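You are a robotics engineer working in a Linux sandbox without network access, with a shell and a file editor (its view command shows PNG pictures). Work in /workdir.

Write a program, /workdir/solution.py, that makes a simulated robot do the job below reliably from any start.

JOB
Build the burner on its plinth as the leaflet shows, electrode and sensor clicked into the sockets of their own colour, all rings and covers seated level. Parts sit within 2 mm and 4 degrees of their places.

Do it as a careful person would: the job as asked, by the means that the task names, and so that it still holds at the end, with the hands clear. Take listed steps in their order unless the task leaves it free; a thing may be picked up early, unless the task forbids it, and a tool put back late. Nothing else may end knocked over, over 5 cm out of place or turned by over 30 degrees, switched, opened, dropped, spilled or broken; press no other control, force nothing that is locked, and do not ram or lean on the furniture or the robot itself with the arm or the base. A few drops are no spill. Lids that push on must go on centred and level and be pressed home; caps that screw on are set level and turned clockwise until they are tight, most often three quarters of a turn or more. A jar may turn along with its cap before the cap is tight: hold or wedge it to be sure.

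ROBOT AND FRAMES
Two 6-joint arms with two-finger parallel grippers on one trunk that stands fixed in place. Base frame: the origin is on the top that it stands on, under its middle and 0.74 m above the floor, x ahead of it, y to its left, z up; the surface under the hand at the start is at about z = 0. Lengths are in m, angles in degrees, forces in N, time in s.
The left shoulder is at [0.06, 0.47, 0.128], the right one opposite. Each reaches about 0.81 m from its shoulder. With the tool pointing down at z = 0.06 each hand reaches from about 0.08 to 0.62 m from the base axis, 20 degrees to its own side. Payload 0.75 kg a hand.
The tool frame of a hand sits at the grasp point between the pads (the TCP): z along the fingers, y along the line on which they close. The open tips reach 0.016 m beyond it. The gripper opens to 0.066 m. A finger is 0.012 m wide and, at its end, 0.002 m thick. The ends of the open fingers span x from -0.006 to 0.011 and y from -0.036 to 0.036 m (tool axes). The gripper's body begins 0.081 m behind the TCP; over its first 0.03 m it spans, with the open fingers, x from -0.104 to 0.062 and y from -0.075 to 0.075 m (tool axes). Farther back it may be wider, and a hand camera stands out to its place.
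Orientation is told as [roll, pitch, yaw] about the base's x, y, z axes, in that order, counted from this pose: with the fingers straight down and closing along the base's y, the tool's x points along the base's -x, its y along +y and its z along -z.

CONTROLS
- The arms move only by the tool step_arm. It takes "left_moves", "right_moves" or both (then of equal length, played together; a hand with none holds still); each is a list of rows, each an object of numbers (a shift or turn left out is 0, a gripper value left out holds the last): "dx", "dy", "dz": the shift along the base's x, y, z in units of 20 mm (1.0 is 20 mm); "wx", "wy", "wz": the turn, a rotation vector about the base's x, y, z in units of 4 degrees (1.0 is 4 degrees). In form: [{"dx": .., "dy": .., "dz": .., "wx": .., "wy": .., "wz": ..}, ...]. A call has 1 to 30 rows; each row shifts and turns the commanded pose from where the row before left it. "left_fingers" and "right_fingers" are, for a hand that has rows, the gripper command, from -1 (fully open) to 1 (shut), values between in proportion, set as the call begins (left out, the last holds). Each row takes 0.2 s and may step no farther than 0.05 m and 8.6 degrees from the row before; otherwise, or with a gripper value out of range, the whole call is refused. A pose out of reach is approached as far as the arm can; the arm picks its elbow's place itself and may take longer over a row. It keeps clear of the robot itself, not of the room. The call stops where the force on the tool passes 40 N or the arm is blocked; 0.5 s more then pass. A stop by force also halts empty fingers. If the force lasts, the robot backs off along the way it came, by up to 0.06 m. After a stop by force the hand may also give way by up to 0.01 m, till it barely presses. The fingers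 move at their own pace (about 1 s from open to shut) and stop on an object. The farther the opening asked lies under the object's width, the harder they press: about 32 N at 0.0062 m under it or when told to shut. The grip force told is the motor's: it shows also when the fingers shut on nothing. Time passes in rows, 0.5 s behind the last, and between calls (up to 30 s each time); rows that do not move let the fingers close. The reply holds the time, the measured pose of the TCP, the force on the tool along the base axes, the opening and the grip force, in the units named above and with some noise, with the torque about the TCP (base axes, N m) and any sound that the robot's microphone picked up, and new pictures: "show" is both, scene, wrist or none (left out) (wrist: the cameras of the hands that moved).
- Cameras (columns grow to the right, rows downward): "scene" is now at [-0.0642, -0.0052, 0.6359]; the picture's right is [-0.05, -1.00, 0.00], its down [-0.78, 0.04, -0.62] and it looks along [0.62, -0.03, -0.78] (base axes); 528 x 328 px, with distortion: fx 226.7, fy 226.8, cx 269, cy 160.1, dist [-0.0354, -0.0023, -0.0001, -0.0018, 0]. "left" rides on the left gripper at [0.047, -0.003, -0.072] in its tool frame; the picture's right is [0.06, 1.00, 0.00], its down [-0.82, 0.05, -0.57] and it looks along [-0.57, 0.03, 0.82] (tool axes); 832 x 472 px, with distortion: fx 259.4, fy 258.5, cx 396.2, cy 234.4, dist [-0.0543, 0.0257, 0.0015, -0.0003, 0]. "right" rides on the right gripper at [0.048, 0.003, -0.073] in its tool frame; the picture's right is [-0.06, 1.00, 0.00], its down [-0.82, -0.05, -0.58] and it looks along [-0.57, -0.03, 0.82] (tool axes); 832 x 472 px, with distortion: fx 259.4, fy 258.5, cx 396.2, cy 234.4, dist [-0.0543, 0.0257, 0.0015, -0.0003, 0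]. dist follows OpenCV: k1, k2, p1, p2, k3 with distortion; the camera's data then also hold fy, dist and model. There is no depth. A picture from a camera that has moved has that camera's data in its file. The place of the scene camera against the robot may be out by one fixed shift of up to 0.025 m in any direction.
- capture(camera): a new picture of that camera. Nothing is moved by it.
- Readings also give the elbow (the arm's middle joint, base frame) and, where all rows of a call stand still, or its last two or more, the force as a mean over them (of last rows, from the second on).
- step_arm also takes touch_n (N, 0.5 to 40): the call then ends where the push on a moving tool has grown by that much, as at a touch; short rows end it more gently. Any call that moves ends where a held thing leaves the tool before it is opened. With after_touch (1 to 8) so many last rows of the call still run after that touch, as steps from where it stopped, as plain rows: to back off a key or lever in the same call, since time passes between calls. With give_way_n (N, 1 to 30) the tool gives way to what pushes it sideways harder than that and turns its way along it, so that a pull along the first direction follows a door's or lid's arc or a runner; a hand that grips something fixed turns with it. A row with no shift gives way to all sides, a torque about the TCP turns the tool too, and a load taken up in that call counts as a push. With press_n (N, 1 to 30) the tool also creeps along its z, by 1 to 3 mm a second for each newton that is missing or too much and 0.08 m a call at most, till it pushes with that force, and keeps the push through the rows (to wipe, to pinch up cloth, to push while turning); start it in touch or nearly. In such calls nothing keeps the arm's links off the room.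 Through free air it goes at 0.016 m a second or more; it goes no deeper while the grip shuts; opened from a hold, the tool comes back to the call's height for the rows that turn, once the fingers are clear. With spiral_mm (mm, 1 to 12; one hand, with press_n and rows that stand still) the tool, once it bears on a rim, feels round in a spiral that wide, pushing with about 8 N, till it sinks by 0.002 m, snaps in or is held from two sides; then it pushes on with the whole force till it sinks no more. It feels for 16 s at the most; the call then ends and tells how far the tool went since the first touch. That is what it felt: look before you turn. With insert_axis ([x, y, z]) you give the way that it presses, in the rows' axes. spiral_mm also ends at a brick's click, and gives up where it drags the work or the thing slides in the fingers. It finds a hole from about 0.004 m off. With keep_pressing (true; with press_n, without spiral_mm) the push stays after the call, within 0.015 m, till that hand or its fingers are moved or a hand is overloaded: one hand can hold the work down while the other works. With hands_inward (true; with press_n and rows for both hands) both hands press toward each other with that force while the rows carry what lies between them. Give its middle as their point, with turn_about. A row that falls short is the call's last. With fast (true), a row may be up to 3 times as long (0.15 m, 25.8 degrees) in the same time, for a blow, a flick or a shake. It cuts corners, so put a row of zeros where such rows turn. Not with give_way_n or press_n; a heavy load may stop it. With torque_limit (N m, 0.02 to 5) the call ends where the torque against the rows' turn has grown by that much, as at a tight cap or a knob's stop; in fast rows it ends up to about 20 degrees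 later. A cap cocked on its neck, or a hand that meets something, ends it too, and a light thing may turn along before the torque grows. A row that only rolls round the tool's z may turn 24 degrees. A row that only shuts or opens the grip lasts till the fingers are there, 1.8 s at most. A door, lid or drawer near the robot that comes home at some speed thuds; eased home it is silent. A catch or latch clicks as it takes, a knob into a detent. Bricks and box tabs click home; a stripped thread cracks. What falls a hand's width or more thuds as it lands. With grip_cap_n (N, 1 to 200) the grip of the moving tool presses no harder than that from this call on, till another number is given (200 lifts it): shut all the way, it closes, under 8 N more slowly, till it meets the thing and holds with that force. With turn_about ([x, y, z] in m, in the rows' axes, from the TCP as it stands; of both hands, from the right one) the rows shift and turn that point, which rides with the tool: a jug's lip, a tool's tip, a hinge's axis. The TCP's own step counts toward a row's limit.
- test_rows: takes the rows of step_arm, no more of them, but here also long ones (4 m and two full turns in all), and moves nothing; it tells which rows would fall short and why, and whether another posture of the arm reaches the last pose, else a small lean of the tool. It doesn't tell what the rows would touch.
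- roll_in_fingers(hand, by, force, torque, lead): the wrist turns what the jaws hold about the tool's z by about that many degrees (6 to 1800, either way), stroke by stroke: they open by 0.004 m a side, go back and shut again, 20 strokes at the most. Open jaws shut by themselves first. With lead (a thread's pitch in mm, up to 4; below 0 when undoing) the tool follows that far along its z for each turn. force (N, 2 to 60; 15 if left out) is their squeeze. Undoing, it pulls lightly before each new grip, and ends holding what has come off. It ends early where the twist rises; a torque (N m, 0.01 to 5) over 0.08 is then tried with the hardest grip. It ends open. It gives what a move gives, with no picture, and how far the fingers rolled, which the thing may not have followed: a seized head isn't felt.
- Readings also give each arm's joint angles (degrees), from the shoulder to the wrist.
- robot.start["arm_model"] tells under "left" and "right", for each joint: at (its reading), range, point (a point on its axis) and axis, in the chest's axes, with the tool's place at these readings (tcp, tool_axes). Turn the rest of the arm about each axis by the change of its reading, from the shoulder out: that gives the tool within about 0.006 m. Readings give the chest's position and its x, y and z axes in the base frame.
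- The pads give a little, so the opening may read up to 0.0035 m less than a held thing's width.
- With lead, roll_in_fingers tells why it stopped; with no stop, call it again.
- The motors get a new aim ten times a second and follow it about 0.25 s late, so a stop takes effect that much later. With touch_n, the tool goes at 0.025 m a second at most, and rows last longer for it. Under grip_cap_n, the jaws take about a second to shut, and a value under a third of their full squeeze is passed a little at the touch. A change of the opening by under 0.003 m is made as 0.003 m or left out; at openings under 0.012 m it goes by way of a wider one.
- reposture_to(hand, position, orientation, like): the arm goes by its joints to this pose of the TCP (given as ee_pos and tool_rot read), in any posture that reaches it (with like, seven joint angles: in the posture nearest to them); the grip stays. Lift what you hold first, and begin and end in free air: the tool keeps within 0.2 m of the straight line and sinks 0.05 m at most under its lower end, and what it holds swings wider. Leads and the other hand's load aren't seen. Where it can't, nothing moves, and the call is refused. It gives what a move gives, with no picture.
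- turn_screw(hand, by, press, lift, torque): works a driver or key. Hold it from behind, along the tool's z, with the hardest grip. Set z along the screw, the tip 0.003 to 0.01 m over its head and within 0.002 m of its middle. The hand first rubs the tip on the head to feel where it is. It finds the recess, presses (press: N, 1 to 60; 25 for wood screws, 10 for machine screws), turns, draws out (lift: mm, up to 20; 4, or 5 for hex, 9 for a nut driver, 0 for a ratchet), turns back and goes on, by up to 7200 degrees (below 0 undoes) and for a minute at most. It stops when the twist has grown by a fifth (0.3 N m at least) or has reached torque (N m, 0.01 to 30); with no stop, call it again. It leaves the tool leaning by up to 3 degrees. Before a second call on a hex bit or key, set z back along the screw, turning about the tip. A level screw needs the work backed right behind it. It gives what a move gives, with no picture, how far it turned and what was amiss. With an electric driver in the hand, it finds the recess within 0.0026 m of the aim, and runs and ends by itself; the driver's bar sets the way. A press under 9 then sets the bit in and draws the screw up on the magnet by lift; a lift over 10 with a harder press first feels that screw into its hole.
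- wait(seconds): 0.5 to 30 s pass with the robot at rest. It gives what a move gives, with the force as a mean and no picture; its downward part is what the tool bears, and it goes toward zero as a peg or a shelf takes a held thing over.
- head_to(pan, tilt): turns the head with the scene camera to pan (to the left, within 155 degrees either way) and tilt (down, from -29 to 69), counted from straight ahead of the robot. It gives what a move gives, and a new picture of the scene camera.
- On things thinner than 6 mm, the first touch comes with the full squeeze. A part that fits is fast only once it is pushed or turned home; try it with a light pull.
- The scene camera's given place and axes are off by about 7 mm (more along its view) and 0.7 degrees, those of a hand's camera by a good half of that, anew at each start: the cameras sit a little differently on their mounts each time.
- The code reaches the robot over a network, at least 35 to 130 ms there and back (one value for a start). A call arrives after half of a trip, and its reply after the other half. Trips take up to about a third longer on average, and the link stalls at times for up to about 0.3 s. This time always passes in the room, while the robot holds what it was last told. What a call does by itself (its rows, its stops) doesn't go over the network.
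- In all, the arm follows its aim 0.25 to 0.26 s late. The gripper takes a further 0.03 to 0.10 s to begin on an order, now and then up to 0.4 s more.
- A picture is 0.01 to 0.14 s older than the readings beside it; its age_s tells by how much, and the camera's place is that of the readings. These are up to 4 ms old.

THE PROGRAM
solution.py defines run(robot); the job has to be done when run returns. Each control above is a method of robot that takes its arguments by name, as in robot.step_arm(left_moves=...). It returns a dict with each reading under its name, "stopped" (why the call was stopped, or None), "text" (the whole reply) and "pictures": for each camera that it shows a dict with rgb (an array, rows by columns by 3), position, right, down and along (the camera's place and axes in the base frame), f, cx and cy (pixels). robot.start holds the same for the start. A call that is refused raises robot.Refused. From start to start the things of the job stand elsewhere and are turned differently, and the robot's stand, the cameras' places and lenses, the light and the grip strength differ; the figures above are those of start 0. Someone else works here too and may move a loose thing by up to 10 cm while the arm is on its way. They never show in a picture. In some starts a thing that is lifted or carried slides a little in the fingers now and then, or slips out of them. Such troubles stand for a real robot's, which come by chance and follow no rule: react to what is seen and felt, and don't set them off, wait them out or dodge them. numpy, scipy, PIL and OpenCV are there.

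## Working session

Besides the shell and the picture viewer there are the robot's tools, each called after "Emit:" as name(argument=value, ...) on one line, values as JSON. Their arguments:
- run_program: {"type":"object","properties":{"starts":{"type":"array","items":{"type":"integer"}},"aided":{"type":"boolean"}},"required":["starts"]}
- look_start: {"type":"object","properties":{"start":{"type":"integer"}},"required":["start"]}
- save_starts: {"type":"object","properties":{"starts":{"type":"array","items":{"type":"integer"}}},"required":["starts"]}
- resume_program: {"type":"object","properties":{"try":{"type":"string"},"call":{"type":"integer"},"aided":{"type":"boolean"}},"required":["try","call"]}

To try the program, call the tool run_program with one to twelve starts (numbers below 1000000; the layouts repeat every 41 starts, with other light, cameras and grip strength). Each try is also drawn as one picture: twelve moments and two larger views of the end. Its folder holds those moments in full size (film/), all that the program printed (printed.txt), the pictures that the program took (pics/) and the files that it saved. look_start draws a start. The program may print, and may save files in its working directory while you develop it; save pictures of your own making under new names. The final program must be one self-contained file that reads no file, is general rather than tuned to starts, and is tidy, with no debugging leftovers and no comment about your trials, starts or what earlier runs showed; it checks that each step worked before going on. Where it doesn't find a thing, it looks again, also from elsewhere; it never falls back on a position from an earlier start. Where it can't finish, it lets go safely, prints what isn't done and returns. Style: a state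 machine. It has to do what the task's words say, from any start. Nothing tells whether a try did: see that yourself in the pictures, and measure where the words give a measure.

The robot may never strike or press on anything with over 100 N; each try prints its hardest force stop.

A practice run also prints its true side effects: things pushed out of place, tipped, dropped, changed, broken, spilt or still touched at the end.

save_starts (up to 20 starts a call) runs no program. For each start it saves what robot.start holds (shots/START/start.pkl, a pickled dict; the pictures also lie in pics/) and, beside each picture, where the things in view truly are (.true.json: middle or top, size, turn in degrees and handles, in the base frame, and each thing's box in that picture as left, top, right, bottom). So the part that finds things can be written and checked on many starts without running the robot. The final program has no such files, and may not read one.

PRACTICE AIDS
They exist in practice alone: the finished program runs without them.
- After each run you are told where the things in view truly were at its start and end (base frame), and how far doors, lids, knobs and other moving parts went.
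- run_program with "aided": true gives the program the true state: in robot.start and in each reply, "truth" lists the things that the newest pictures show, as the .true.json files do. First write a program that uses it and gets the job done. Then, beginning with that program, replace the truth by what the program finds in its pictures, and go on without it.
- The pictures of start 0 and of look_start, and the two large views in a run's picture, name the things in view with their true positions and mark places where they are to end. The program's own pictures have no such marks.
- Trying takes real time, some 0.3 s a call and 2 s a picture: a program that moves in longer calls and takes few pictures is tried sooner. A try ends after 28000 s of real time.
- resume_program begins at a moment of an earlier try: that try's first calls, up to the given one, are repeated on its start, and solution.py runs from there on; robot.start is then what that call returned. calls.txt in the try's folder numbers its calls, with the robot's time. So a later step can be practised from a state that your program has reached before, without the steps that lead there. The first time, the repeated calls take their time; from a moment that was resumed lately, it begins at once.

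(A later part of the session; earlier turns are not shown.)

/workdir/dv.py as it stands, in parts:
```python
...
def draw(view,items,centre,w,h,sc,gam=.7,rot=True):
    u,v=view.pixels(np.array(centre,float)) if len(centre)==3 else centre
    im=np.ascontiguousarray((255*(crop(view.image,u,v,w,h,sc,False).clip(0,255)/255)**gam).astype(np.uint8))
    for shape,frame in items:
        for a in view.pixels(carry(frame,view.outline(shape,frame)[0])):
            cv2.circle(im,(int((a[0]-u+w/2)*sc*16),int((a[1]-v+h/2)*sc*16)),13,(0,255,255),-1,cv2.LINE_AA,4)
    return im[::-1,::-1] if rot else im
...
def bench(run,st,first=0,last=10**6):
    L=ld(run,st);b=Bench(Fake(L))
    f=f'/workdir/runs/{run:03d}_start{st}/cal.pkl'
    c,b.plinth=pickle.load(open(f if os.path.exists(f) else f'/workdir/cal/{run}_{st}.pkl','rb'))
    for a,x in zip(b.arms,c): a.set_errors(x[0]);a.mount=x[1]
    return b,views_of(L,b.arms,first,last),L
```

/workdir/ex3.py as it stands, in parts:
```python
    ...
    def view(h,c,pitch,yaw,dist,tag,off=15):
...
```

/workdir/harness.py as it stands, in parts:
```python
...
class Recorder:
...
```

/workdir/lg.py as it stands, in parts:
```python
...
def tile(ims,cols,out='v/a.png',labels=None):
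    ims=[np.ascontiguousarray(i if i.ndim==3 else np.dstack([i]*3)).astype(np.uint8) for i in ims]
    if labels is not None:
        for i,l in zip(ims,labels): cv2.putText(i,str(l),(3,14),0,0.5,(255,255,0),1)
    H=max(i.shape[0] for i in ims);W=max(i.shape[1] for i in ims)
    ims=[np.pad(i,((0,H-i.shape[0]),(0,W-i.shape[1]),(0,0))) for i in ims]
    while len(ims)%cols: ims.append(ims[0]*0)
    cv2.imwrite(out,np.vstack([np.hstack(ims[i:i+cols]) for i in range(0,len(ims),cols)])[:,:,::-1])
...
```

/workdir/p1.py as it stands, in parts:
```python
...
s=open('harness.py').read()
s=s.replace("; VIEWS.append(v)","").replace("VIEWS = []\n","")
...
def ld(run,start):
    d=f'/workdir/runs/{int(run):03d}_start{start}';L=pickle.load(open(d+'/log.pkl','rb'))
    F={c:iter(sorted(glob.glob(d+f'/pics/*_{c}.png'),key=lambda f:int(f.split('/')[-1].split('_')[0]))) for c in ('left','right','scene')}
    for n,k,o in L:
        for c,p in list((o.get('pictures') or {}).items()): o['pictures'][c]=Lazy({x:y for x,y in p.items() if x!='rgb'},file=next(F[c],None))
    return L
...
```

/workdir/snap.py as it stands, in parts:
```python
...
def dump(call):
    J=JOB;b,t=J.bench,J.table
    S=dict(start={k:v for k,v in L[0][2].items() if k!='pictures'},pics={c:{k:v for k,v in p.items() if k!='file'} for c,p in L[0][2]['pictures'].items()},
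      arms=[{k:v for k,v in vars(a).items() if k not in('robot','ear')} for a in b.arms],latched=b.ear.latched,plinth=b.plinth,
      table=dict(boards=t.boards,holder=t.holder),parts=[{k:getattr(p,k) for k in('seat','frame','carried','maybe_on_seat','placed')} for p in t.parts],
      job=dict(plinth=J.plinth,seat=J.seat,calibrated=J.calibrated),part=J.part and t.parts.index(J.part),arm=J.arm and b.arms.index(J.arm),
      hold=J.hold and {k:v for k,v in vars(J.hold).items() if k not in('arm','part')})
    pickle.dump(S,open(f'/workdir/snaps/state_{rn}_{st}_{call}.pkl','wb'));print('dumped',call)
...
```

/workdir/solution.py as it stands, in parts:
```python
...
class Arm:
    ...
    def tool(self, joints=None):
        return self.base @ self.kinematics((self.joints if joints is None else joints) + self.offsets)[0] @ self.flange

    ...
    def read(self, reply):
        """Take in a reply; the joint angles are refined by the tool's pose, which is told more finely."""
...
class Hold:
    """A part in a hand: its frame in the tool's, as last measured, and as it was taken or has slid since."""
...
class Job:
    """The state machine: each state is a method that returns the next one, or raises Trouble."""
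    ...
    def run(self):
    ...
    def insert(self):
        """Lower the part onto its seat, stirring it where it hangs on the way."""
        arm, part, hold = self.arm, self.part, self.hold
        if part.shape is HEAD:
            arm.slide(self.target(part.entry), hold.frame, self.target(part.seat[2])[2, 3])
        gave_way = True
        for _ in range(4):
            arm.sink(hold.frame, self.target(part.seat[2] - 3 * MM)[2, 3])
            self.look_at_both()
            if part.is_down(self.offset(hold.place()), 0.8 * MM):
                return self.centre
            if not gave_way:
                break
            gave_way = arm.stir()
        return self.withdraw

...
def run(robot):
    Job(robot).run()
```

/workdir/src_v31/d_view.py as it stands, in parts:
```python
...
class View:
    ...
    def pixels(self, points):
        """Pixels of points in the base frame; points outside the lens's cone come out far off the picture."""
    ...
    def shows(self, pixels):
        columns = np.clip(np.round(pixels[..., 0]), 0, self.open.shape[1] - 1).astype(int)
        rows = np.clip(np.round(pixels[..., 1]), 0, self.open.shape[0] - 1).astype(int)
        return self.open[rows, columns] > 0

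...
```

View /workdir/v/a.png

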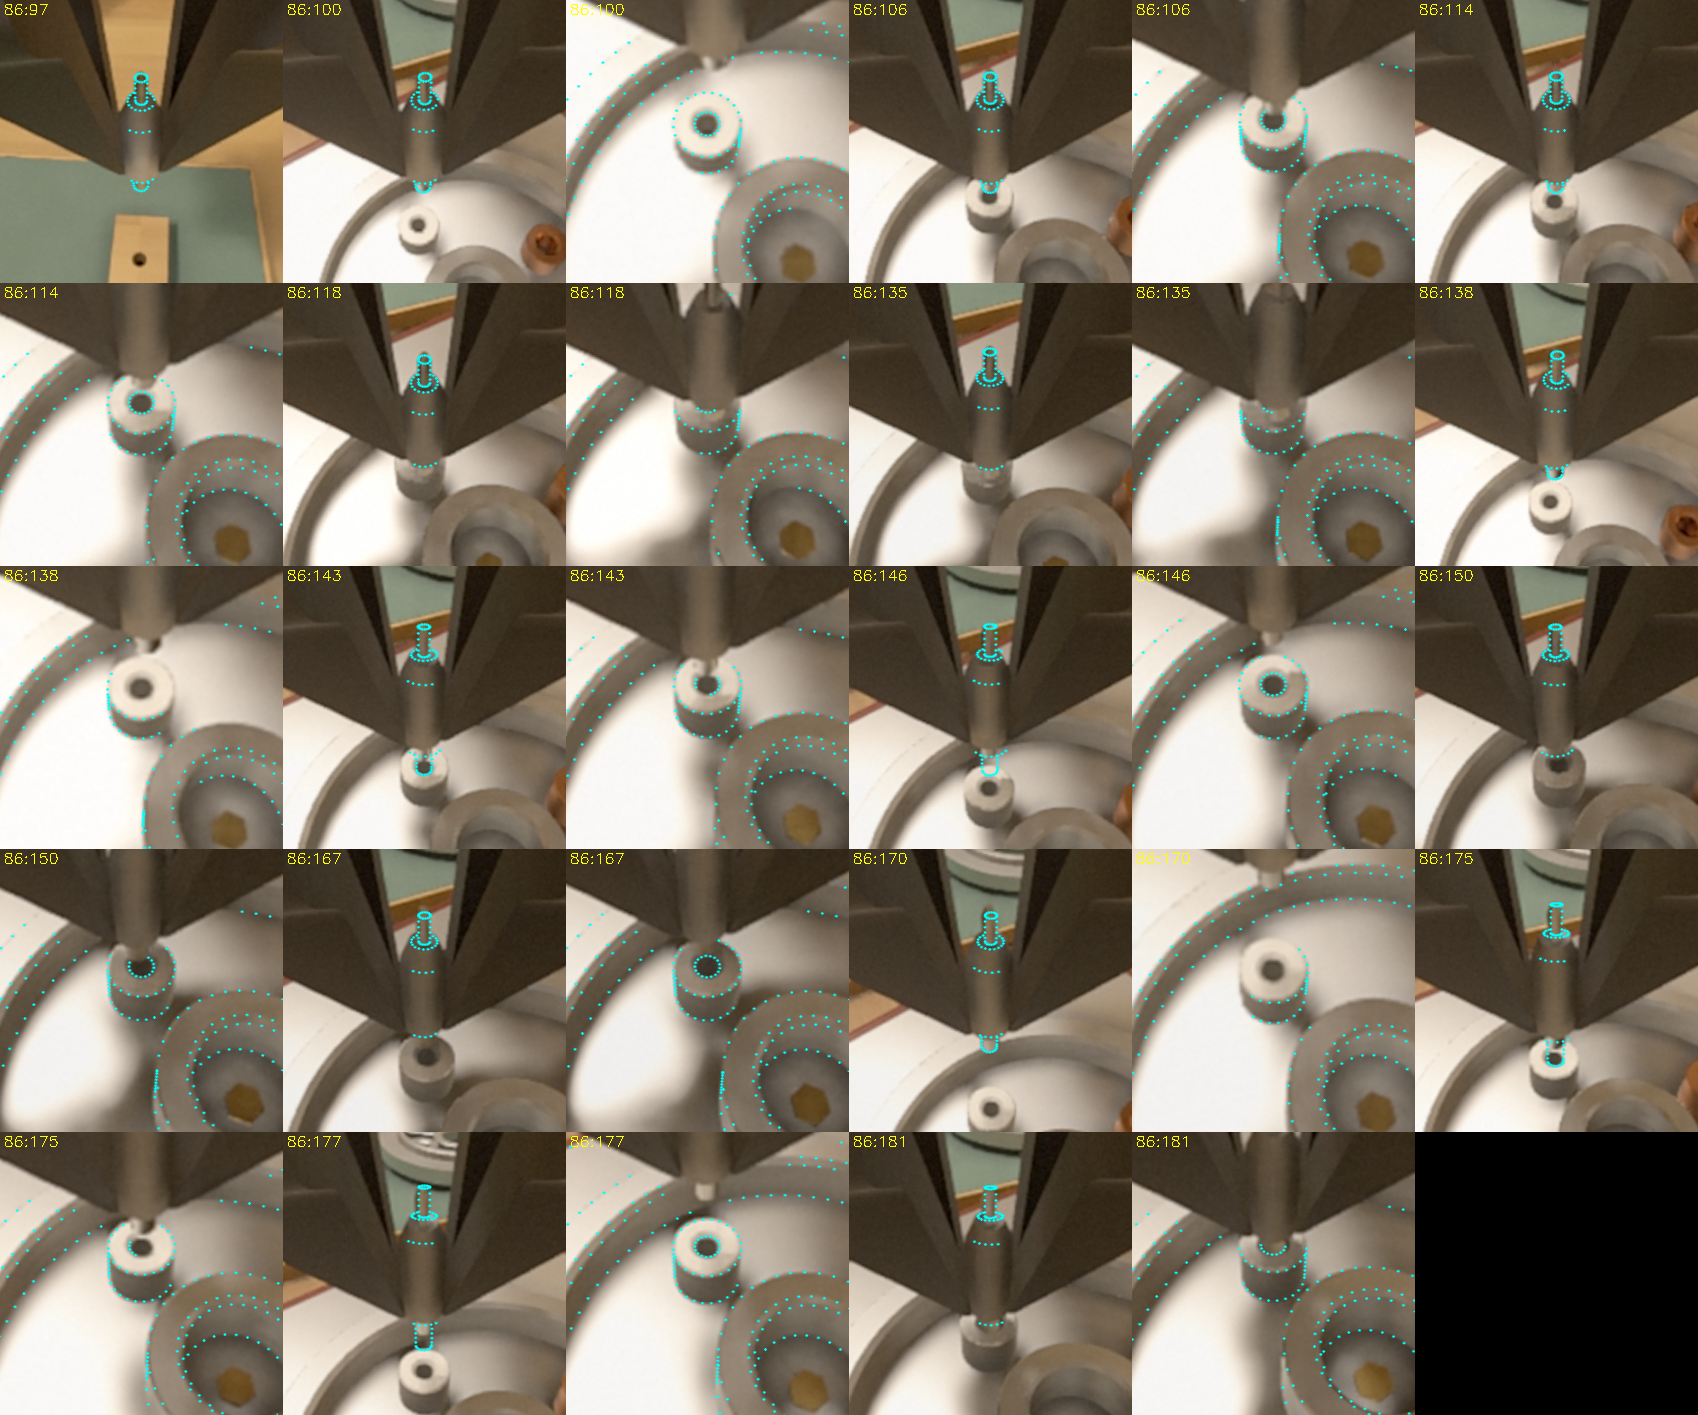

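```bash
cd /workdir; cat snap.py; cat resume.py; cat lg.py; for r in 025 027 031; do for d in runs/${r}_start*; do awk -v d=$d '/== /{p=$5" "$6} / hold /{ m=$4; for(i=1;i<=NF;i++) if($i=="slid") s=$(i+1); if (s>m+0.08) print d, p, $0}' $d/notes.txt; done; done | sed -E 's/ +/ /g; s/\[ /[/g; s/ \]/]/g; s/runs.0//; s/_start/:/' | cut -c1-170
```

```text
# snap.py run start call [call ...]: replays a run's own solution and dumps the job's state after these calls
import sys,pickle,os,lg,copy
rn,st=int(sys.argv[1]),int(sys.argv[2]);CALLS=list(map(int,sys.argv[3:]))
src=open(f'/workdir/runs/{rn:03d}_start{st}/solution.py').read();L=lg.ld(rn,st)[:max(CALLS)+1]
os.makedirs(f'/tmp/rp{st}',exist_ok=True);os.chdir(f'/tmp/rp{st}')
exec(compile(src,'sol','exec'));NOTES=open('notes.txt','w')
def dump(call):
    J=JOB;b,t=J.bench,J.table
    S=dict(start={k:v for k,v in L[0][2].items() if k!='pictures'},pics={c:{k:v for k,v in p.items() if k!='file'} for c,p in L[0][2]['pictures'].items()},
      arms=[{k:v for k,v in vars(a).items() if k not in('robot','ear')} for a in b.arms],latched=b.ear.latched,plinth=b.plinth,
      table=dict(boards=t.boards,holder=t.holder),parts=[{k:getattr(p,k) for k in('seat','frame','carried','maybe_on_seat','placed')} for p in t.parts],
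      job=dict(plinth=J.plinth,seat=J.seat,calibrated=J.calibrated),part=J.part and t.parts.index(J.part),arm=J.arm and b.arms.index(J.arm),
      hold=J.hold and {k:v for k,v in vars(J.hold).items() if k not in('arm','part')})
    pickle.dump(S,open(f'/workdir/snaps/state_{rn}_{st}_{call}.pkl','wb'));print('dumped',call)
class R(Recorder):
    def __getattr__(s,name):
        f=Recorder.__getattr__(s,name)
        def call(**k):
            if len(LOG)-1 in CALLS: dump(len(LOG)-1)
            return f(**k)
        return call
JOB=Job(R(None,L))
try: JOB.run()
except BaseException as e: print('ended',repr(e))

import pickle as _p
def restored(robot, name):
    S = _p.load(open(f'/workdir/snaps/state_{name}.pkl', 'rb'))
    robot.start = dict(S['start'], pictures={c: dict(p, rgb=np.zeros((472, 832, 3), np.uint8)) for c, p in S['pics'].items()})
    job = Job(robot); b, t = job.bench, job.table
    for a, d in zip(b.arms, S['arms']): vars(a).update(d)
    b.ear.latched, b.plinth = S['latched'], S['plinth']
    vars(t).update(S['table']); vars(job).update(S['job'])
    for p, d in zip(t.parts, S['parts']): vars(p).update(d)
    t.stages = [PLINTH]
    for part in t.parts: t.stages.append(t.stages[-1].joined(part.shape, part.seat / MM))
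    job.part = None if S['part'] is None else t.parts[S['part']]
    job.arm = None if S['arm'] is None else b.arms[S['arm']]
    if S['hold']:
        job.hold = Hold.__new__(Hold); vars(job.hold).update(S['hold'], arm=job.arm, part=job.part)
    return job
def go_on(job, state):
    real = job.calibrate
    def first():
        job.calibrate = real
        return getattr(job, state)
    job.calibrate = first
    job.run()
import pickle,numpy as np,cv2,glob
def load(run):
    if not run.startswith('runs'): run=glob.glob(f'runs/{int(run):03d}_*')[0]
    return pickle.load(open(run+'/log.pkl','rb'))
def pics(L):
    out=[]
    for i,(n,k,o) in enumerate(L):
        for c,p in o.get('pictures',{}).items():
            if i>0: out.append(dict(p,cam=c,tag=o.get('tag'),i=i,o=o))
    return out
def tile(ims,cols,out='v/a.png',labels=None):
    ims=[np.ascontiguousarray(i if i.ndim==3 else np.dstack([i]*3)).astype(np.uint8) for i in ims]
    if labels is not None:
        for i,l in zip(ims,labels): cv2.putText(i,str(l),(3,14),0,0.5,(255,255,0),1)
    H=max(i.shape[0] for i in ims);W=max(i.shape[1] for i in ims)
    ims=[np.pad(i,((0,H-i.shape[0]),(0,W-i.shape[1]),(0,0))) for i in ims]
    while len(ims)%cols: ims.append(ims[0]*0)
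    cv2.imwrite(out,np.vstack([np.hstack(ims[i:i+cols]) for i in range(0,len(ims),cols)])[:,:,::-1])
def crop(im,u,v,w,h,sc,rot=True):
    M=np.array([[sc,0,w*sc/2-u*sc],[0,sc,h*sc/2-v*sc]],float)
    o=cv2.warpAffine(im,M,(int(w*sc),int(h*sc)),flags=cv2.INTER_CUBIC)
    return o[::-1,::-1] if rot else o

class Lazy(dict):
    def __missing__(s,k):
        if k!='rgb': raise KeyError(k)
        return cv2.imread(s['file'])[:,:,::-1].copy()
def ld(run,start):
    d=f'/workdir/runs/{int(run):03d}_start{start}';L=pickle.load(open(d+'/log.pkl','rb'))
    F={c:iter(sorted(glob.glob(d+f'/pics/*_{c}.png'),key=lambda f:int(f.split('/')[-1].split('_')[0]))) for c in ('left','right','scene')}
    for n,k,o in L:
        for c,p in list((o.get('pictures') or {}).items()): o['pictures'][c]=Lazy({x:y for x,y in p.items() if x!='rgb'},file=next(F[c],None))
    return L
25:102 spark electrode 106 178.0 hold 0.27 62 [0.4 -0.1 0.1][-0.64 0.07 0.07] slid 0.38 [-1.1 -0.1 -0.9][0.23 -0.36 -0.02]
25:102 mixing tube 556 795.3 hold 0.23 56 [0.2 -0. 0.1][-0.04 -0.16 0.06] slid 0.32 [2.3 0.1 -5.7][0.14 5.34 -0.27]
25:102 brass ring 689 972.8 hold 0.22 221 [0.6 -0.4 0.2][0.93 -2.89 0.] slid 0.32 [0.8 -0.8 1.8][1.3 0.41 -0.03]
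25:41 flame sensor 150 240.7 hold 0.27 64 [-0.2 0. -0.1][-0.01 -0.2 0.] slid 0.41 [-0.8 0. 0.1][-0.08 1.98 0.01]
25:41 mixing tube 244 353.0 hold 0.53 68 [-0.1 -0. 0.6][-0.02 0.07 0.] slid 0.63 [-0.9 0. 1.4][-0.1 -0.68 0.02]
25:41 brass ring 326 461.1 hold 0.31 129 [0.4 0.3 0.6][-0.63 1.53 -0.] slid 0.49 [-0.1 0.1 2.3][-1.47 0.43 0.]
25:41 black ring 397 550.0 hold 0.26 123 [-0.2 -0.1 0.3][-1.02 -1.39 0.1] slid 0.35 [-0.1 -0.3 0.9][0.02 -1.26 0.]
25:42 brass ring 326 457.3 hold 0.23 221 [-0.5 -0.7 0.2][-0.15 -0.45 -0.] slid 0.37 [-0.6 -0.8 1.2][1.48 -0.8 0.09]
25:43 spark electrode 92 167.1 hold 0.24 67 [-0.5 -0. -0.2][0.14 0.95 -0.03] slid 0.52 [-1.5 -0. -1.7][0.19 -2.68 -0.04]
25:43 mixing tube 231 334.3 hold 0.22 83 [-0.4 -0.1 -0.2][0.05 -1.37 -0.02] slid 0.65 [-1.7 -0.1 -1.4][0.18 -0.13 -0.06]
25:43 brass ring 330 468.5 hold 0.22 215 [0.2 -0.8 0.3][-1.59 0.7 -0.01] slid 0.4 [1.3 -1. 0.6][1.72 -0.03 -1.99]
25:43 black cover 460 637.0 hold 0.5 37 [-0.6 -0.1 -0.8][0.1 -1.45 -0.01] slid 0.59 [-0.1 -0. -1.8][0. -0.1 -0.]
25:44 spark electrode 91 166.1 hold 0.24 64 [-0.8 -0. -0.3][-0.06 -0.57 0.01] slid 0.47 [0.4 -0. -4.1][0.03 -0.26 -0.]
25:44 flame sensor 160 253.1 hold 0.27 62 [-0.3 -0.1 -0.2][-0.08 0.24 0.01] slid 0.44 [-1.6 -0.2 2.2][-0.36 3.38 0.05]
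25:44 brass ring 325 451.2 hold 0.29 207 [0. -0.7 0.2][1.12 -0.4 0.] slid 0.45 [-0.7 -0.7 1.4][2.47 -2. 0.04]
25:46 brass ring 369 570.6 hold 0.26 194 [-0. 0.3 0.1][-0.47 -1.29 -0.] slid 0.43 [0.1 -0.2 1.1][1.29 -0.68 -0.01]
25:47 spark electrode 99 174.1 hold 0.33 65 [-0.2 -0.1 -0.2][-0.11 1.43 0.02] slid 0.51 [-0.3 -0.1 -1.9][-0.05 -0.43 0.]
25:47 flame sensor 162 251.3 hold 0.43 58 [0.3 0.1 0.1][0.05 1.08 -0.01] slid 0.52 [-0.4 0.1 3.][-0.17 3.13 0.02]
25:47 mixing tube 228 324.1 hold 0.54 82 [-0.6 -0. 0.1][-0.05 0.43 0.02] slid 0.63 [-1.6 -0. 1.3][-0.05 -0.24 0.02]
25:47 spoked head 280 388.2 hold 0.44 403 [1. -0.3 -0.6][1.15 -0.93 2.02] slid 0.56 [1.1 -0.3 -0.6][-0.28 -0.84 -5.29]
25:47 brass ring 319 440.3 hold 0.3 218 [0.1 -0.7 -0.2][0.95 0.18 0.01] slid 0.46 [-0.8 -0.8 1.4][1.73 -0.73 0.05]
25:47 black cover 472 636.2 hold 0.49 41 [-0.5 -0. -0.7][-0.03 -1.27 0.01] slid 0.62 [0. 0.1 -1.9][0.2 0.14 -0.04]
25:48 brass ring 377 516.9 hold 0.25 198 [-0.3 -0.5 0.5][-0.52 -0.07 -0.] slid 0.45 [-0.2 -0.7 1.6][1.51 -0.28 0.02]
25:48 brass ring 380 521.9 hold 0.16 200 [0.5 -0.3 0.8][-1.54 1.67 0.03] slid 0.34 [0.2 -1.3 4.8][2.06 2.45 0.2]
25:48 black cover 573 754.0 hold 0.33 40 [0.1 -0.1 0.1][-0.02 0.99 0.] slid 0.7 [0.6 0. 4.1][0.08 -0.4 -0.01]
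25:48 black cover 586 767.3 hold 0.48 44 [-0.1 -0. 0.2][0.06 -0.25 -0.01] slid 0.58 [-1.8 -0.1 3.2][-0.12 -6.05 0.]
25:50 spoked head 278 392.8 hold 0.36 418 [1. -0.2 0.1][0.32 -0.8 3.38] slid 0.47 [1.1 -0.2 0.1][-0.22 -0.9 -4.27]
25:50 brass ring 354 480.6 hold 0.24 223 [0.2 -0.8 -1.][-0.19 0.22 -0.] slid 0.38 [-0.2 -0.9 0.3][1.11 -0.71 -0.01]
25:50 black cover 509 665.9 hold 0.33 39 [-0.2 0.1 -0.6][0.11 -2.37 -0.01] slid 0.48 [0.8 -0.2 -2.2][-0.16 -0.61 0.02]
25:51 mixing tube 237 339.5 hold 0.18 77 [1.2 -0. -0.][0.16 0.14 -0.03] slid 0.54 [0.3 0. 7.1][-0.06 -0.67 0.01]
25:51 brass ring 342 477.2 hold 0.27 162 [0. -0.1 0.6][-0.16 -0.86 -0.] slid 0.55 [0.1 0.4 2.][-1.86 -0.33 -0.01]
25:51 brass ring 345 482.0 hold 0.18 154 [0.5 -0.5 0.9][1.54 -2.2 0.08] slid 0.45 [0.9 0.8 6.4][-3.18 0.39 0.11]
25:51 black cover 543 721.4 hold 0.37 37 [0.2 -0.1 -0.2][-0.02 0.11 0.] slid 0.49 [1.3 0.1 -1.8][0.09 2.9 -0.01]
25:53 spark electrode 100 176.4 hold 0.34 69 [-0.2 0. -0.2][-0.12 1.54 0.03] slid 0.46 [-1.7 -0. 0.5][-0.06 -0.28 0.01]
25:53 flame sensor 172 265.3 hold 0.27 64 [-0.2 -0.1 -0.][0.19 -0.56 -0.02] slid 0.37 [-1.1 -0. -0.8][-0.05 -0.24 0.]
25:53 mixing tube 253 359.3 hold 0.52 73 [-0.2 -0. 0.2][-0.01 -0.23 0.] slid 0.62 [-0.8 -0. 0.8][-0.03 -0.76 0.01]
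25:53 brass ring 332 472.5 hold 0.26 161 [0.3 -0.2 0.4][0. -1.83 0.] slid 0.55 [0.8 0.3 1.5][-1.58 0.01 0.03]
25:53 brass ring 353 496.8 hold 0.31 145 [-0.2 0. 0.3][-0.47 -1.38 0.03] slid 0.45 [0.1 0.1 0.8][-1.1 -0.54 0.01]
25:61 mixing tube 309 452.0 hold 0.19 68 [-0.2 -0.1 -0.6][-0.15 -0.34 0.26] slid 0.36 [1.7 -0.4 -3.][-0.1 2.73 0.17]
25:61 mixing tube 317 463.6 hold 0.36 66 [0. 0. -0.][0.05 -0.67 -0.09] slid 0.45 [1.1 0.1 -1.8][0. -1.16 -0.]
25:61 mixing tube 325 472.3 hold 0.13 36 [0. 0.1 -0.][0.02 -0.2 -0.04] slid 0.31 [-2.7 0.1 3.5][0.05 -2.35 -0.09]
25:61 mixing tube 343 487.6 hold 0.23 23 [0.6 0.1 0.4][0.04 -0.78 -0.07] slid 0.53 [0. -0. -1.3][0.02 3.63 -0.04]
25:61 brass ring 440 619.2 hold 0.29 225 [0.2 -0.7 0.4][0.3 1.43 0.] slid 0.46 [-0. -0.6 1.7][1.88 -0.56 0.06]
25:61 black ring 486 681.9 hold 0.22 156 [0.4 -0.2 1.][-1.42 -0.37 0.15] slid 0.49 [0.8 -0.6 3.1][1.45 0.29 -0.11]
27:184 flame sensor 151 238.2 hold 0.21 64 [0.2 -0. 0.][0.04 0.56 -0.01] slid 0.49 [-1.2 -0. -0.9][-0.01 0.13 0.]
27:184 mixing tube 277 434.4 hold 0.43 77 [0.4 -0. 0.1][-0.04 0.56 0.08] slid 0.52 [-0.2 -0. 0.8][0.07 0.63 -0.12]
27:184 brass ring 422 637.9 hold 0.28 231 [0.2 -0.8 -0.5][-0.14 -1.13 -0.] slid 0.44 [0.9 -0.8 -0.3][2.67 -2.34 -1.89]
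27:184 brass ring 445 663.4 hold 0.36 235 [-0.3 -0.4 1.1][-0.95 2.11 0.05] slid 0.48 [-0.3 -0. 1.3][-1.16 0.61 -0.03]
27:225 brass ring 419 583.0 hold 0.21 227 [0.4 0.1 0.4][-0.65 2.87 0.04] slid 0.35 [0.9 -0.3 0.4][-0.25 6.84 -0.06]
27:55 brass ring 365 511.8 hold 0.27 170 [0.2 -0.6 -0.5][-0.43 -0.94 0.15] slid 0.46 [0.6 -1. 0.4][1.1 -0.33 -0.04]
27:55 brass ring 413 564.3 hold 0.37 179 [0.1 -0.5 0.3][1.24 -0.25 -0.4] slid 0.48 [0.2 -0.2 0.7][1. -0.15 -0.32]
27:55 black cover 584 792.7 hold 0.42 42 [-0.8 -0.1 -0.9][-0.01 -2.03 0.] slid 0.57 [-2.6 -0. 1.4][0.04 -5.12 -0.]
27:55 black cover 595 801.7 hold 0.52 42 [0.1 -0.1 -0.1][0.02 0.42 -0.] slid 0.61 [0.6 -0. -1.][0.02 2.73 -0.]
27:57 spark electrode 91 157.4 hold 0.35 65 [-0.8 -0. -0.1][-0.17 -0.92 0.03] slid 0.47 [-1.1 -0. -0.8][-0.18 -2.37 0.03]
27:57 flame sensor 158 240.7 hold 0.28 64 [-0.3 -0. -0.1][0.08 -0.34 -0.01] slid 0.43 [-1.5 0. 2.2][-0.11 3.23 0.02]
27:58 flame sensor 157 231.4 hold 0.29 65 [-0.3 0.1 -0.1][0.47 0.62 -0.06] slid 0.5 [0.6 0.1 -3.1][0. 0.63 -0.]
27:58 brass ring 318 418.7 hold 0.26 179 [0.3 0.1 0.6][-0.18 -2.65 -0.] slid 0.45 [0.6 0.6 1.9][-1.66 -1.24 1.91]
27:58 brass ring 321 423.6 hold 0.13 189 [0.6 0.1 0.3][0.07 1.36 -0.04] slid 0.4 [-0.6 1. 5.1][-2.74 0.76 -0.17]
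27:62 brass ring 335 444.0 hold 0.24 187 [-0.2 -0.6 0.4][0.11 -0.33 -0.] slid 0.43 [-0.7 -0.6 1.4][1.64 -2.03 0.06]
27:62 brass ring 338 448.7 hold 0.3 193 [0.1 -0.4 0.5][0.05 1.66 0.05] slid 0.4 [0.1 0. 0.9][0.22 0.19 0.01]
27:62 black cover 494 627.9 hold 0.56 37 [-1.3 0. -1.3][0.11 -1.53 -0.01] slid 0.66 [-1. -0. -1.9][0.18 -0.91 -0.02]
27:64 spoked head 294 396.9 hold 0.4 309 [0.7 -0.3 -1.6][-0.2 -0.42 -1.54] slid 0.5 [0.8 -0.2 -2.1][-0.76 -0.35 -2.15]
27:66 spark electrode 129 192.5 hold 0.2 65 [0.2 0.2 0.][0.02 0.69 -0.] slid 0.42 [4. 0.1 -3.5][0.08 8.49 -0.01]
27:66 flame sensor 192 262.2 hold 0.24 65 [-0.3 0.2 -0.][0.36 -0.52 -0.04] slid 0.43 [0.5 -0.1 -2.2][-0.15 2.55 0.02]
27:66 brass ring 355 461.7 hold 0.29 186 [-0.3 -0.1 0.5][-0.41 -1.73 0.] slid 0.53 [0.1 0.5 1.7][-1.98 -0.02 0.]
27:66 black cover 507 646.6 hold 0.38 44 [0.6 0. 0.3][-0.04 -0.59 -0.] slid 0.48 [0.1 -0.1 2.7][-0.21 -1.25 -0.01]
27:67 brass ring 336 466.1 hold 0.19 187 [0.2 -0.5 -0.3][0.16 1.24 0.] slid 0.46 [-0.7 -0.8 2.2][2.35 -0.52 0.08]
27:67 brass ring 354 488.6 hold 0.31 180 [0.1 -0.5 0.5][0.57 1.48 0.08] slid 0.4 [-0.1 -0.3 0.8][0.83 0.72 0.05]
27:68 spark electrode 91 158.8 hold 0.16 67 [-0.1 -0. -0.2][-0. 1.41 0.] slid 0.44 [-1.5 -0.1 -2.][0.08 -0.34 -0.01]
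27:68 brass ring 323 460.0 hold 0.24 189 [-0.6 -0.5 -0.1][-0.39 0.2 -0.] slid 0.39 [-1.1 -0.1 1.5][0.99 -2.07 0.03]
27:68 brass ring 326 465.1 hold 0.3 190 [0.1 -0.7 -0.3][0.59 1.45 0.05] slid 0.41 [-0.1 -0.5 -0.1][0.54 0.26 0.03]
27:70 spoked head 296 427.4 hold 0.31 312 [0.6 -0. 0.3][0.99 0.55 0.65] slid 0.6 [1.2 -0.2 0.4][-0.21 -0.7 -5.23]
27:70 black ring 405 565.3 hold 0.09 126 [-0. -0.6 -0.4][-0.95 1.2 0.09] slid 0.45 [0.3 -1. 9.2][3.35 -2.65 -0.13]
31:85 flame sensor 162 259.5 hold 0.23 63 [-0.4 0. -0.2][0.14 1.08 -0.02] slid 0.41 [0.5 0. -2.2][0.07 2.69 -0.01]
31:85 brass ring 322 460.3 hold 0.17 185 [0.2 -0.6 0.3][0.08 1.12 0.] slid 0.47 [-0.4 -0.9 2.3][1.85 -0.08 -0.01]
31:85 black ring 380 537.5 hold 0.33 146 [0.4 0.3 -0.6][-0.06 -0.81 0.01] slid 0.42 [0.7 0.4 -1.][-0.45 -0.23 2.04]
31:85 black cover 492 673.9 hold 0.39 43 [-0.6 -0.1 -0.4][0.05 -1.41 -0.] slid 0.5 [-1.8 -0. 1.4][0.08 -5.17 -0.01]
31:85 black cover 527 714.8 hold 0.48 38 [-0.6 0.1 -0.7][-0.13 0.18 0.03] slid 0.64 [-0. 0.1 -2.][-0.37 2.09 0.09]
31:86 spark electrode 100 178.7 hold 0.26 64 [-0.6 -0.1 -0.2][-0.18 0.52 0.02] slid 0.44 [-2.7 -0.2 3.2][-0.49 1.02 0.05]
31:86 spark electrode 135 209.3 hold 0.21 55 [0.1 0.1 0.][0.25 0.19 -0.03] slid 0.38 [2.3 0.1 -2.2][0.28 6.27 -0.05]
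31:86 spark electrode 138 213.3 hold 0.24 70 [-0.5 -0. -0.3][0.08 0.67 -0.02] slid 0.42 [-1.2 -0.1 0.1][-0.55 -3.04 0.11]
31:86 spark electrode 143 218.6 hold 0.39 67 [0.4 0.1 0.1][0.06 1.11 -0.01] slid 0.52 [4.8 -0. 0.3][-0.02 12.61 0.]
31:86 spark electrode 170 243.7 hold 0.29 70 [-0.3 0.1 -0.1][-0.22 -0.7 0.06] slid 0.42 [-1.7 -0. 2.3][-0.31 0.04 0.08]
31:86 spark electrode 175 249.5 hold 0.31 71 [-0.1 -0. -0.1][-0.08 0.17 0.02] slid 0.41 [5.8 0.2 -1.5][-0.59 15.54 0.25]
31:86 flame sensor 253 341.0 hold 0.32 50 [-0.3 -0. -0.3][-0.1 1.26 0.01] slid 0.48 [-0.5 0. -3.][0.09 -2.6 -0.01]
31:86 spoked head 377 485.0 hold 0.23 359 [0.5 -0.4 -0.9][1.05 -1.14 -1.9] slid 0.48 [1.5 -0.1 -1.9][0.11 0.25 -2.99]
31:86 brass ring 405 524.7 hold 0.26 173 [-0.7 -0.1 -0.3][0.04 -1.51 -0.] slid 0.49 [-0.5 0.3 0.8][-1.54 -0.92 0.]
31:86 black ring 465 604.0 hold 0.29 142 [-0.1 -0.1 0.5][-1.04 -1.58 0.11] slid 0.46 [0.4 -0.5 0.8][0.8 0.08 -0.08]
31:87 spark electrode 91 171.6 hold 0.37 65 [-1. -0. -0.4][-0.16 0.69 0.02] slid 0.5 [-1.1 -0. -0.9][-0.07 0.1 0.01]
31:87 flame sensor 186 284.9 hold 0.26 54 [-0.3 0.1 -0.1][0.18 -0.21 -0.02] slid 0.51 [1.8 0. -2.2][0.09 5.9 -0.01]
31:87 spoked head 311 445.9 hold 0.38 375 [0.7 0.1 -1.6][-1.3 -0.29 -0.88] slid 0.54 [0.8 0.2 -2.1][-1.84 -0.12 -0.96]
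31:87 brass ring 340 488.7 hold 0.23 224 [-0.3 0.4 0.5][-0.67 -1.79 0.01] slid 0.48 [0.1 -0.9 2.4][2.26 0.11 -0.04]
31:88 spark electrode 109 193.7 hold 0.27 50 [-0.1 -0. -0.1][-0.08 1. 0.01] slid 0.39 [0.2 -0. 1.][-0.13 2.71 0.02]
31:88 brass ring 353 525.7 hold 0.23 204 [0.1 0.4 0.4][-0.58 -2.63 -0.01] slid 0.46 [0.4 -0.8 2.2][2.18 -0.54 -0.03]
31:89 spark electrode 108 189.1 hold 0.36 66 [-0.4 0. -0.1][-0.12 0.16 0.02] slid 0.45 [4.8 0.1 -2.9][-0.03 6.01 0.01]
31:89 spark electrode 111 191.7 hold 0.27 68 [-0.5 0.1 0.1][-0.08 -1.09 0.02] slid 0.4 [-5.2 -0. 1.5][0. -7.43 -0.]
31:89 spark electrode 119 200.2 hold 0.25 53 [0.1 0. 0.1][0.04 0.01 -0.01] slid 0.46 [3.2 -0. 0.5][-0.12 6.35 0.03]
31:89 spoked head 318 448.7 hold 0.2 415 [0.3 -0.3 -0.1][1.26 -0.04 -1.4] slid 0.57 [2.8 0.6 -2.8][-4.01 9.8 -3.57]
31:89 spoked head 329 458.4 hold 0.19 394 [-0. 0.1 0.2][0.63 0.08 -0.69] slid 0.55 [-1.8 -0.5 3.1][2.56 -9.59 0.34]
31:89 brass ring 386 533.1 hold 0.35 215 [0.2 -0.7 0.6][1.18 0.58 0.] slid 0.44 [-0.3 -0.6 0.9][0.99 -0.44 0.01]
31:89 brass crown 509 688.6 hold 0.17 138 [-0.1 0.2 0.4][0.28 1.96 -0.04] slid 0.59 [-4.2 -0. -1.9][0.18 -5.71 -0.01]
31:90 spark electrode 121 204.0 hold 0.26 51 [-0. 0. -0.][0.03 -0.12 -0.] slid 0.39 [-3. -0. 1.2][0.02 -3.28 -0.]
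31:90 spoked head 291 406.8 hold 0.29 372 [0.8 -0.5 -0.7][1.21 0.06 -0.03] slid 0.53 [0.9 -0.1 -2.1][-0.13 0.09 -1.02]
31:90 brass ring 352 486.2 hold 0.31 175 [0.5 0.6 -0.4][-0.53 -0.79 0.] slid 0.48 [-0.7 0.4 1.2][-1.72 -0.84 -0.01]
31:90 black cover 596 814.8 hold 0.43 42 [-1. -0.1 -1.][0.02 -1.26 -0.] slid 0.61 [-1.4 -0.1 -0.7][0.06 -2.19 -0.01]
31:91 flame sensor 160 258.5 hold 0.4 62 [0.6 -0. 0.][-0.26 1.11 0.03] slid 0.5 [1. -0. 0.7][-0.3 2.4 0.04]
31:91 mixing tube 250 360.8 hold 0.56 70 [-0. -0. 0.][0.01 -0.5 -0.] slid 0.66 [-1.8 0. 1.4][0.06 -2.28 -0.01]
31:91 brass ring 330 463.1 hold 0.23 218 [0.5 0.4 0.6][-0.39 -2.74 -0.] slid 0.48 [1. -1.2 2.8][3. -0. -1.9]
31:91 black ring 389 543.3 hold 0.3 140 [0.1 -0.1 -0.1][-0.9 -1.48 0.09] slid 0.46 [0.8 -0.6 0.3][1.15 0.37 -2.12]
31:91 brass crown 429 597.6 hold 0.22 154 [-0.3 0.1 0.1][-0.06 1.64 0.] slid 0.59 [-1.5 -0.1 -1.7][-0.15 0.25 0.]
31:91 black cover 495 671.5 hold 0.49 42 [-0.2 -0.1 -1.1][-0.03 -4.05 0.] slid 0.71 [-0.6 0. -1.][0.15 -2.82 -0.01]
31:92 spark electrode 91 169.8 hold 0.36 63 [-0.7 0. -0.3][0.2 1.25 -0.02] slid 0.47 [-1.1 0. -0.9][0.19 -0.03 -0.02]
31:92 mixing tube 247 352.0 hold 0.53 66 [-0.1 -0. -0.2][-0.09 0.45 0.02] slid 0.7 [-0.7 0. 0.3][-0.1 -0.25 0.02]
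31:92 spoked head 299 421.9 hold 0.3 317 [0.8 -0.4 -0.6][0.75 -0.28 0.28] slid 0.52 [1. -0.1 -1.6][-0.36 -0.04 -0.79]
31:92 brass ring 327 462.5 hold 0.18 141 [-0. -0.4 -0.][1.37 -1.2 -0.] slid 0.52 [0.1 0.7 3.7][-3.14 -0.5 -0.01]
31:93 spark electrode 95 173.5 hold 0.27 59 [-1. -0.1 -0.4][-0.59 -1.56 0.05] slid 0.5 [-1.1 -0. -0.9][0.05 0.16 -0.]
31:93 spark electrode 105 184.0 hold 0.24 54 [0.1 -0. 0.][0. 0.21 -0.] slid 0.33 [-3.7 -0. 2.3][-0.07 -3.07 0.01]
31:93 flame sensor 168 261.4 hold 0.39 53 [0.1 0. -0.][0.16 1.97 -0.02] slid 0.51 [5.3 0. -1.6][0.18 9.19 -0.03]
31:93 mixing tube 266 368.2 hold 0.59 66 [-0.3 -0. -0.5][0.09 -0.36 -0.01] slid 0.67 [-1.8 0. 0.2][0.07 -2.13 -0.01]
31:93 brass ring 373 502.3 hold 0.23 145 [0. 0.3 -1.3][-1.7 -0.04 0.] slid 0.43 [-0.2 0.1 -2.1][-0.9 -0.96 0.01]
31:94 flame sensor 172 278.0 hold 0.29 64 [0. 0.1 -0.][-0.12 0.75 0.01] slid 0.5 [0.1 0.1 -0.1][-0.2 2.64 0.03]
31:94 flame sensor 177 284.2 hold 0.39 48 [-0. -0. -0.1][-0.08 -0.69 0.01] slid 0.5 [3.7 0.1 -2.6][-0.02 2.79 0.]
31:94 mixing tube 236 353.8 hold 0.21 82 [1. -0. 0.3][-0.16 1.5 0.04] slid 0.59 [1. -0. 3.9][-0.01 -0.39 0.]
31:94 brass ring 330 489.8 hold 0.24 192 [0.6 0.5 0.5][-0.54 -1.48 0.] slid 0.42 [1.1 -0.8 1.8][1.26 1.04 -1.98]
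31:94 black ring 379 557.7 hold 0.22 117 [0.2 0.4 0.4][0.96 -0.76 -0.09] slid 0.44 [0.8 0.8 2.5][-2.13 -1.3 0.15]
31:95 spark electrode 108 187.4 hold 0.37 51 [0. -0. 0.1][-0.03 0.03 0.] slid 0.46 [2.8 -0. -1.3][-0. 3.02 0.]
31:95 brass ring 329 459.1 hold 0.29 214 [-0.2 0.6 0.2][0.65 0.61 0.] slid 0.46 [-0.5 0.8 0.8][-1.93 -0.83 -0.06]
31:96 spark electrode 104 193.7 hold 0.31 63 [-0.2 -0. -0.1][-0.05 1.3 0.01] slid 0.52 [-0.4 -0. -2.1][0.21 -1.88 -0.02]
31:96 spark electrode 109 200.3 hold 0.37 50 [-0.1 0. 0.1][0.09 -0.01 -0.01] slid 0.5 [2.1 -0. 1.8][-0.09 5.73 0.01]
31:96 flame sensor 174 286.1 hold 0.33 51 [-0.2 0. -0.1][0.15 0.6 -0.02] slid 0.56 [0.8 0. -1.1][0.05 3.01 -0.01]
31:96 brass ring 327 492.5 hold 0.31 183 [0.2 -0.6 -0.3][-0.54 -1.29 0.18] slid 0.45 [0.6 -0.8 0.8][1.07 -0.79 -0.32]
31:96 black ring 377 569.8 hold 0.31 177 [0.8 0.4 0.2][-0.62 -1.11 0.06] slid 0.49 [1. 0.7 0.8][-1.85 -0.56 0.14]
31:96 black cover 470 697.5 hold 0.35 40 [-0.4 -0.1 -0.4][0.03 -0.88 0.] slid 0.46 [-2. -0.2 1.8][-0.1 -5.92 -0.01]
31:96 black cover 476 703.8 hold 0.46 44 [-0.1 -0. -0.1][-0.01 0.15 -0.] slid 0.58 [1.7 0.1 -2.7][0.03 5.55 0.]
31:96 black cover 482 711.8 hold 0.27 39 [-0.2 -0. -0.4][-0.14 0.08 -0.] slid 0.46 [0.5 -0. -6.][0.03 -3.4 0.]
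31:96 black cover 499 727.8 hold 0.38 40 [-0.1 0. -0.7][0.05 -2.02 0.01] slid 0.54 [-2.1 0. 7.7][-0.09 -6.63 -0.01]
```

```bash
cd /workdir; mkdir -p holds; cat > dumph.py <<'E'
# dumph.py run start: replays a run's own solution and dumps what each in-hand measurement had to go on
import sys,pickle,os,lg,copy,inspect as _i
rn,st=int(sys.argv[1]),int(sys.argv[2])
src=open(f'/workdir/runs/{rn:03d}_start{st}/solution.py').read();L=lg.ld(rn,st)
os.makedirs(f'/tmp/rp{st}',exist_ok=True);os.chdir(f'/tmp/rp{st}')
exec(compile(src,'sol','exec'));NOTES=open('notes.txt','w')
OUT=[];_m=Hold.measure;_p=Job.measure_plinth
def measure(s,view):
    d=dict(call=view.call,side=s.arm.side,part=s.part.name,hold=id(s),tool=s.arm.tool(view.joints),mount=s.arm.mount,opening=view.opening,gripped=s.gripped,before=s.frame,
      state=[f.function for f in _i.stack(0) if f.function in('lift','bring','align','insert','withdraw')][0],stage=sum(p.placed for p in JOB.table.parts),
      seats=[p.seat.copy() for p in JOB.table.parts],seat=JOB.seat,plinth0=JOB.plinth,plinth=None,force=s.arm.force)
    KEEP.append(s);_m(s,view);d['after']=s.frame;OUT.append(d)
def mp(s,views,place):
    _p(s,views,place)
    if len(views)==1 and OUT and OUT[-1]['call']==views[0].call: OUT[-1]['plinth']=s.plinth
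KEEP=[];Hold.measure=measure;Job.measure_plinth=mp
JOB=Job(Recorder(None,L))
try: JOB.run()
except BaseException as e: print('ended',repr(e))
pickle.dump(OUT,open(f'/workdir/holds/{rn}_{st}.pkl','wb'));print(rn,st,len(OUT),len(LOG))
E
export OMP_NUM_THREADS=1 OPENBLAS_NUM_THREADS=1; time (for s in 85 86; do python3 dumph.py 31 $s & done; wait)
```

```text
spark electrode: it does not go home
spark electrode: it does not go home
The burner is built.
31 86 52 579
black cover: it does not sit well
The burner is built.
31 85 47 548
real	1m49.841s
user	3m26.949s
sys	0m5.012s
```

```bash
cd /workdir; export OMP_NUM_THREADS=1 OPENBLAS_NUM_THREADS=1; (for s in 87 88 89 90 91 92 93 94 95 96; do echo 31 $s; done; for d in runs/027_start*; do echo 27 ${d##*start}; done; for d in runs/025_start*; do echo 25 ${d##*start}; done) > holds/todo.txt; nohup sh -c "cat holds/todo.txt | xargs -P 2 -L 1 python3 dumph.py" > holds/log.txt 2>&1 &
sleep 1; cd /workdir; for s in 72 74 75 76 77 78 79 81 82 84; do echo "## $s"; grep -E "DROP" runs/030_start$s/notes.txt | cut -c1-100; grep -E "search (spark|flame|mixing)" runs/030_start$s/notes.txt | sed -E 's/array//; s/ +/ /g' | awk '{printf "%s; ", $0} END{print ""}' | sed -E 's/search //g' | grep -oE "[0-9]+ [0-9.]+ spark[^;]*;" | head -5 | tr '\n' ' '; echo; done
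```

```text
## 72
112 209.8 DROP spark electrode [ 0.393 -0.162  0.077]
96 164.1 spark electrode 0.81 (([ 0.429, -0.385, 0.036]), 0); 142 245.0 spark electrode 0.39 (([ 0.364, -0.023, 0.049]), 90); 176 315.6 spark electrode 0.39 (([ 0.294, -0.026, 0.037]), 91); 211 387.6 spark electrode 0.2 (([ 0.385, -0.186, 0.018]), 86); 299 531.8 spark electrode 0.19 (([0.35 , 0.053, 0.049]), 92); 
## 74
88 160.7 DROP spark electrode [ 0.432 -0.388  0.044]
207 322.7 DROP flame sensor [ 0.372 -0.39   0.043]
73 111.6 spark electrode 0.85 (([ 0.434, -0.39 , 0.034]), 0); 118 192.2 spark electrode 0.3 (([ 0.433, -0.39 , 0.034]), 1); 
## 75
95 170.7 DROP spark electrode [ 0.44  -0.386  0.06 ]
74 113.0 spark electrode 0.96 (([ 0.437, -0.386, 0.035]), 0); 125 203.2 spark electrode 0.31 (([ 0.158, -0.628, 0.016]), 91); 162 272.7 spark electrode 0.41 (([ 0.296, -0.019, 0.047]), 91); 196 340.4 spark electrode 0.25 (([ 0.337, -0.02 , 0.037]), 90); 231 409.4 spark electrode 0.27 (([0.291, 0.033, 0.033]), 93); 
## 76
89 165.9 DROP spark electrode [ 0.437 -0.383  0.076]
74 115.6 spark electrode 1.04 (([ 0.435, -0.385, 0.034]), 0); 119 198.1 spark electrode 0.36 (([0.284, 0.035, 0.035]), 92); 179 308.7 spark electrode 0.37 (([ 0.328, -0.064, 0.057]), 83); 213 376.6 spark electrode 0.38 (([0.293, 0.016, 0.037]), 91); 250 449.8 spark electrode 0.42 (([ 0.302, -0.029, 0.032]), 91); 
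## 77
95 175.1 DROP spark electrode [ 0.319 -0.06   0.075]
74 114.8 spark electrode 0.91 (([ 0.425, -0.371, 0.036]), 0); 125 208.1 spark electrode 0.25 (([ 0.299, -0.065, 0.049]), 91); 159 275.1 spark electrode 0.31 (([ 0.308, -0.019, 0.039]), 94); 196 347.3 spark electrode 0.46 (([0.305, 0.031, 0.038]), 90); 233 419.6 spark electrode 0.29 (([ 0.164, -0.626, 0.015]), 88); 
## 78
90 166.9 DROP spark electrode [ 0.371 -0.106  0.074]
74 113.6 spark electrode 0.8 (([ 0.436, -0.388, 0.034]), 0); 120 199.7 spark electrode 0.2 (([ 0.352, -0.019, 0.044]), 87); 157 272.3 spark electrode 0.3 (([ 0.325, -0.037, 0.051]), 87); 191 340.0 spark electrode 0.18 (([ 0.264, -0.094, 0.03 ]), 95); 226 409.2 spark electrode 0.3 (([ 0.3 , -0.024, 0.033]), 92); 
## 79
93 167.0 DROP spark electrode [ 0.437 -0.384  0.034]
74 116.4 spark electrode 0.78 (([ 0.437, -0.384, 0.035]), 0); 123 198.7 spark electrode 0.28 (([ 0.437, -0.386, 0.035]), 0); 158 267.1 spark electrode 0.37 (([ 0.303, -0.015, 0.035]), 88); 195 340.7 spark electrode 0.25 (([ 0.165, -0.624, 0.007]), 87); 232 411.5 spark electrode 0.28 (([0.286, 0.033, 0.035]), 93); 
## 81
92 170.3 DROP spark electrode [ 0.355 -0.158  0.078]
74 115.4 spark electrode 0.58 (([ 0.438, -0.386, 0.035]), 1); 122 203.5 spark electrode 0.35 (([ 0.306, -0.01 , 0.037]), 89); 159 276.7 spark electrode 0.29 (([ 0.29 , -0.059, 0.035]), 89); 213 374.0 spark electrode 0.18 (([ 0.157, -0.624, 0.003]), 91); 250 445.2 spark electrode 0.29 (([0.297, 0.048, 0.035]), 92); 
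## 82
92 166.2 DROP spark electrode [ 0.438 -0.377  0.062]
74 114.4 spark electrode 0.9 (([ 0.438, -0.379, 0.035]), 0); 122 198.0 spark electrode 0.29 (([ 0.3 , -0.043, 0.047]), 92); 156 265.4 spark electrode 0.31 (([0.287, 0.005, 0.039]), 91); 193 337.9 spark electrode 0.2 (([ 0.436, -0.407, 0.019]), 92); 228 405.3 spark electrode 0.25 (([0.31 , 0.026, 0.048]), 91); 
## 84
92 168.5 DROP spark electrode [ 0.389 -0.122  0.077]
74 114.5 spark electrode 0.6 (([ 0.436, -0.388, 0.035]), 0); 122 201.4 spark electrode 0.22 (([ 0.296, -0.027, 0.036]), 89); 159 273.4 spark electrode 0.28 (([ 0.297, -0.005, 0.036]), 87); 196 345.6 spark electrode 0.28 (([ 0.133, -0.703, 0.005]), 89); 233 413.4 spark electrode 0.18 (([0.297, 0.052, 0.057]), 3); 
```

```bash
cd /workdir; cat > t58.py <<'E'
from dv import *
TR={72:(.335,-.007,.036),75:(.414,-.377,.028),76:(.431,-.389,.038),77:(.312,-.047,.043),78:(.391,-.142,.005),79:(.44,-.389,.038),81:(.341,-.138,.005),82:(.432,-.41,.021),84:(.362,-.111,.036)}
import re
def drop_call(st,k=0):
    return [int(l.split()[0]) for l in open(f'/workdir/runs/030_start{st}/notes.txt') if 'DROP' in l][k]
def surveys(st):
    N=open(f'/workdir/runs/030_start{st}/notes.txt').read().split('\n');out=[];a=None
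    for l in N:
        if '== survey' in l: a=int(l.split()[0])
        if 'find plinth' in l and a is not None: out.append((a,int(l.split()[0])));a=None
    return out
if __name__=='__main__':
  ims=[];lab=[]
  for st,p in TR.items():
    S=surveys(st);dc=drop_call(st);old=[s for s in S if s[1]<dc][-1];new=[s for s in S if s[0]>=dc][0]
    b,V,L=bench(30,st,old[0],new[1]);p=np.array(p)
    for rng in (old,new):
        W=[v for v in V if rng[0]<=v.call<=rng[1] and v.shows(v.pixels(p))]
        W.sort(key=lambda v:np.linalg.norm(v.frame[:3,3]-p))
        for v in (W+W+W)[:3]: ims.append(draw(v,[],p,90,70,3));lab.append(f'{st}:{v.call}')
  tile(ims,6,labels=lab)
E
python3 t58.py
```

```text
(no output)
```

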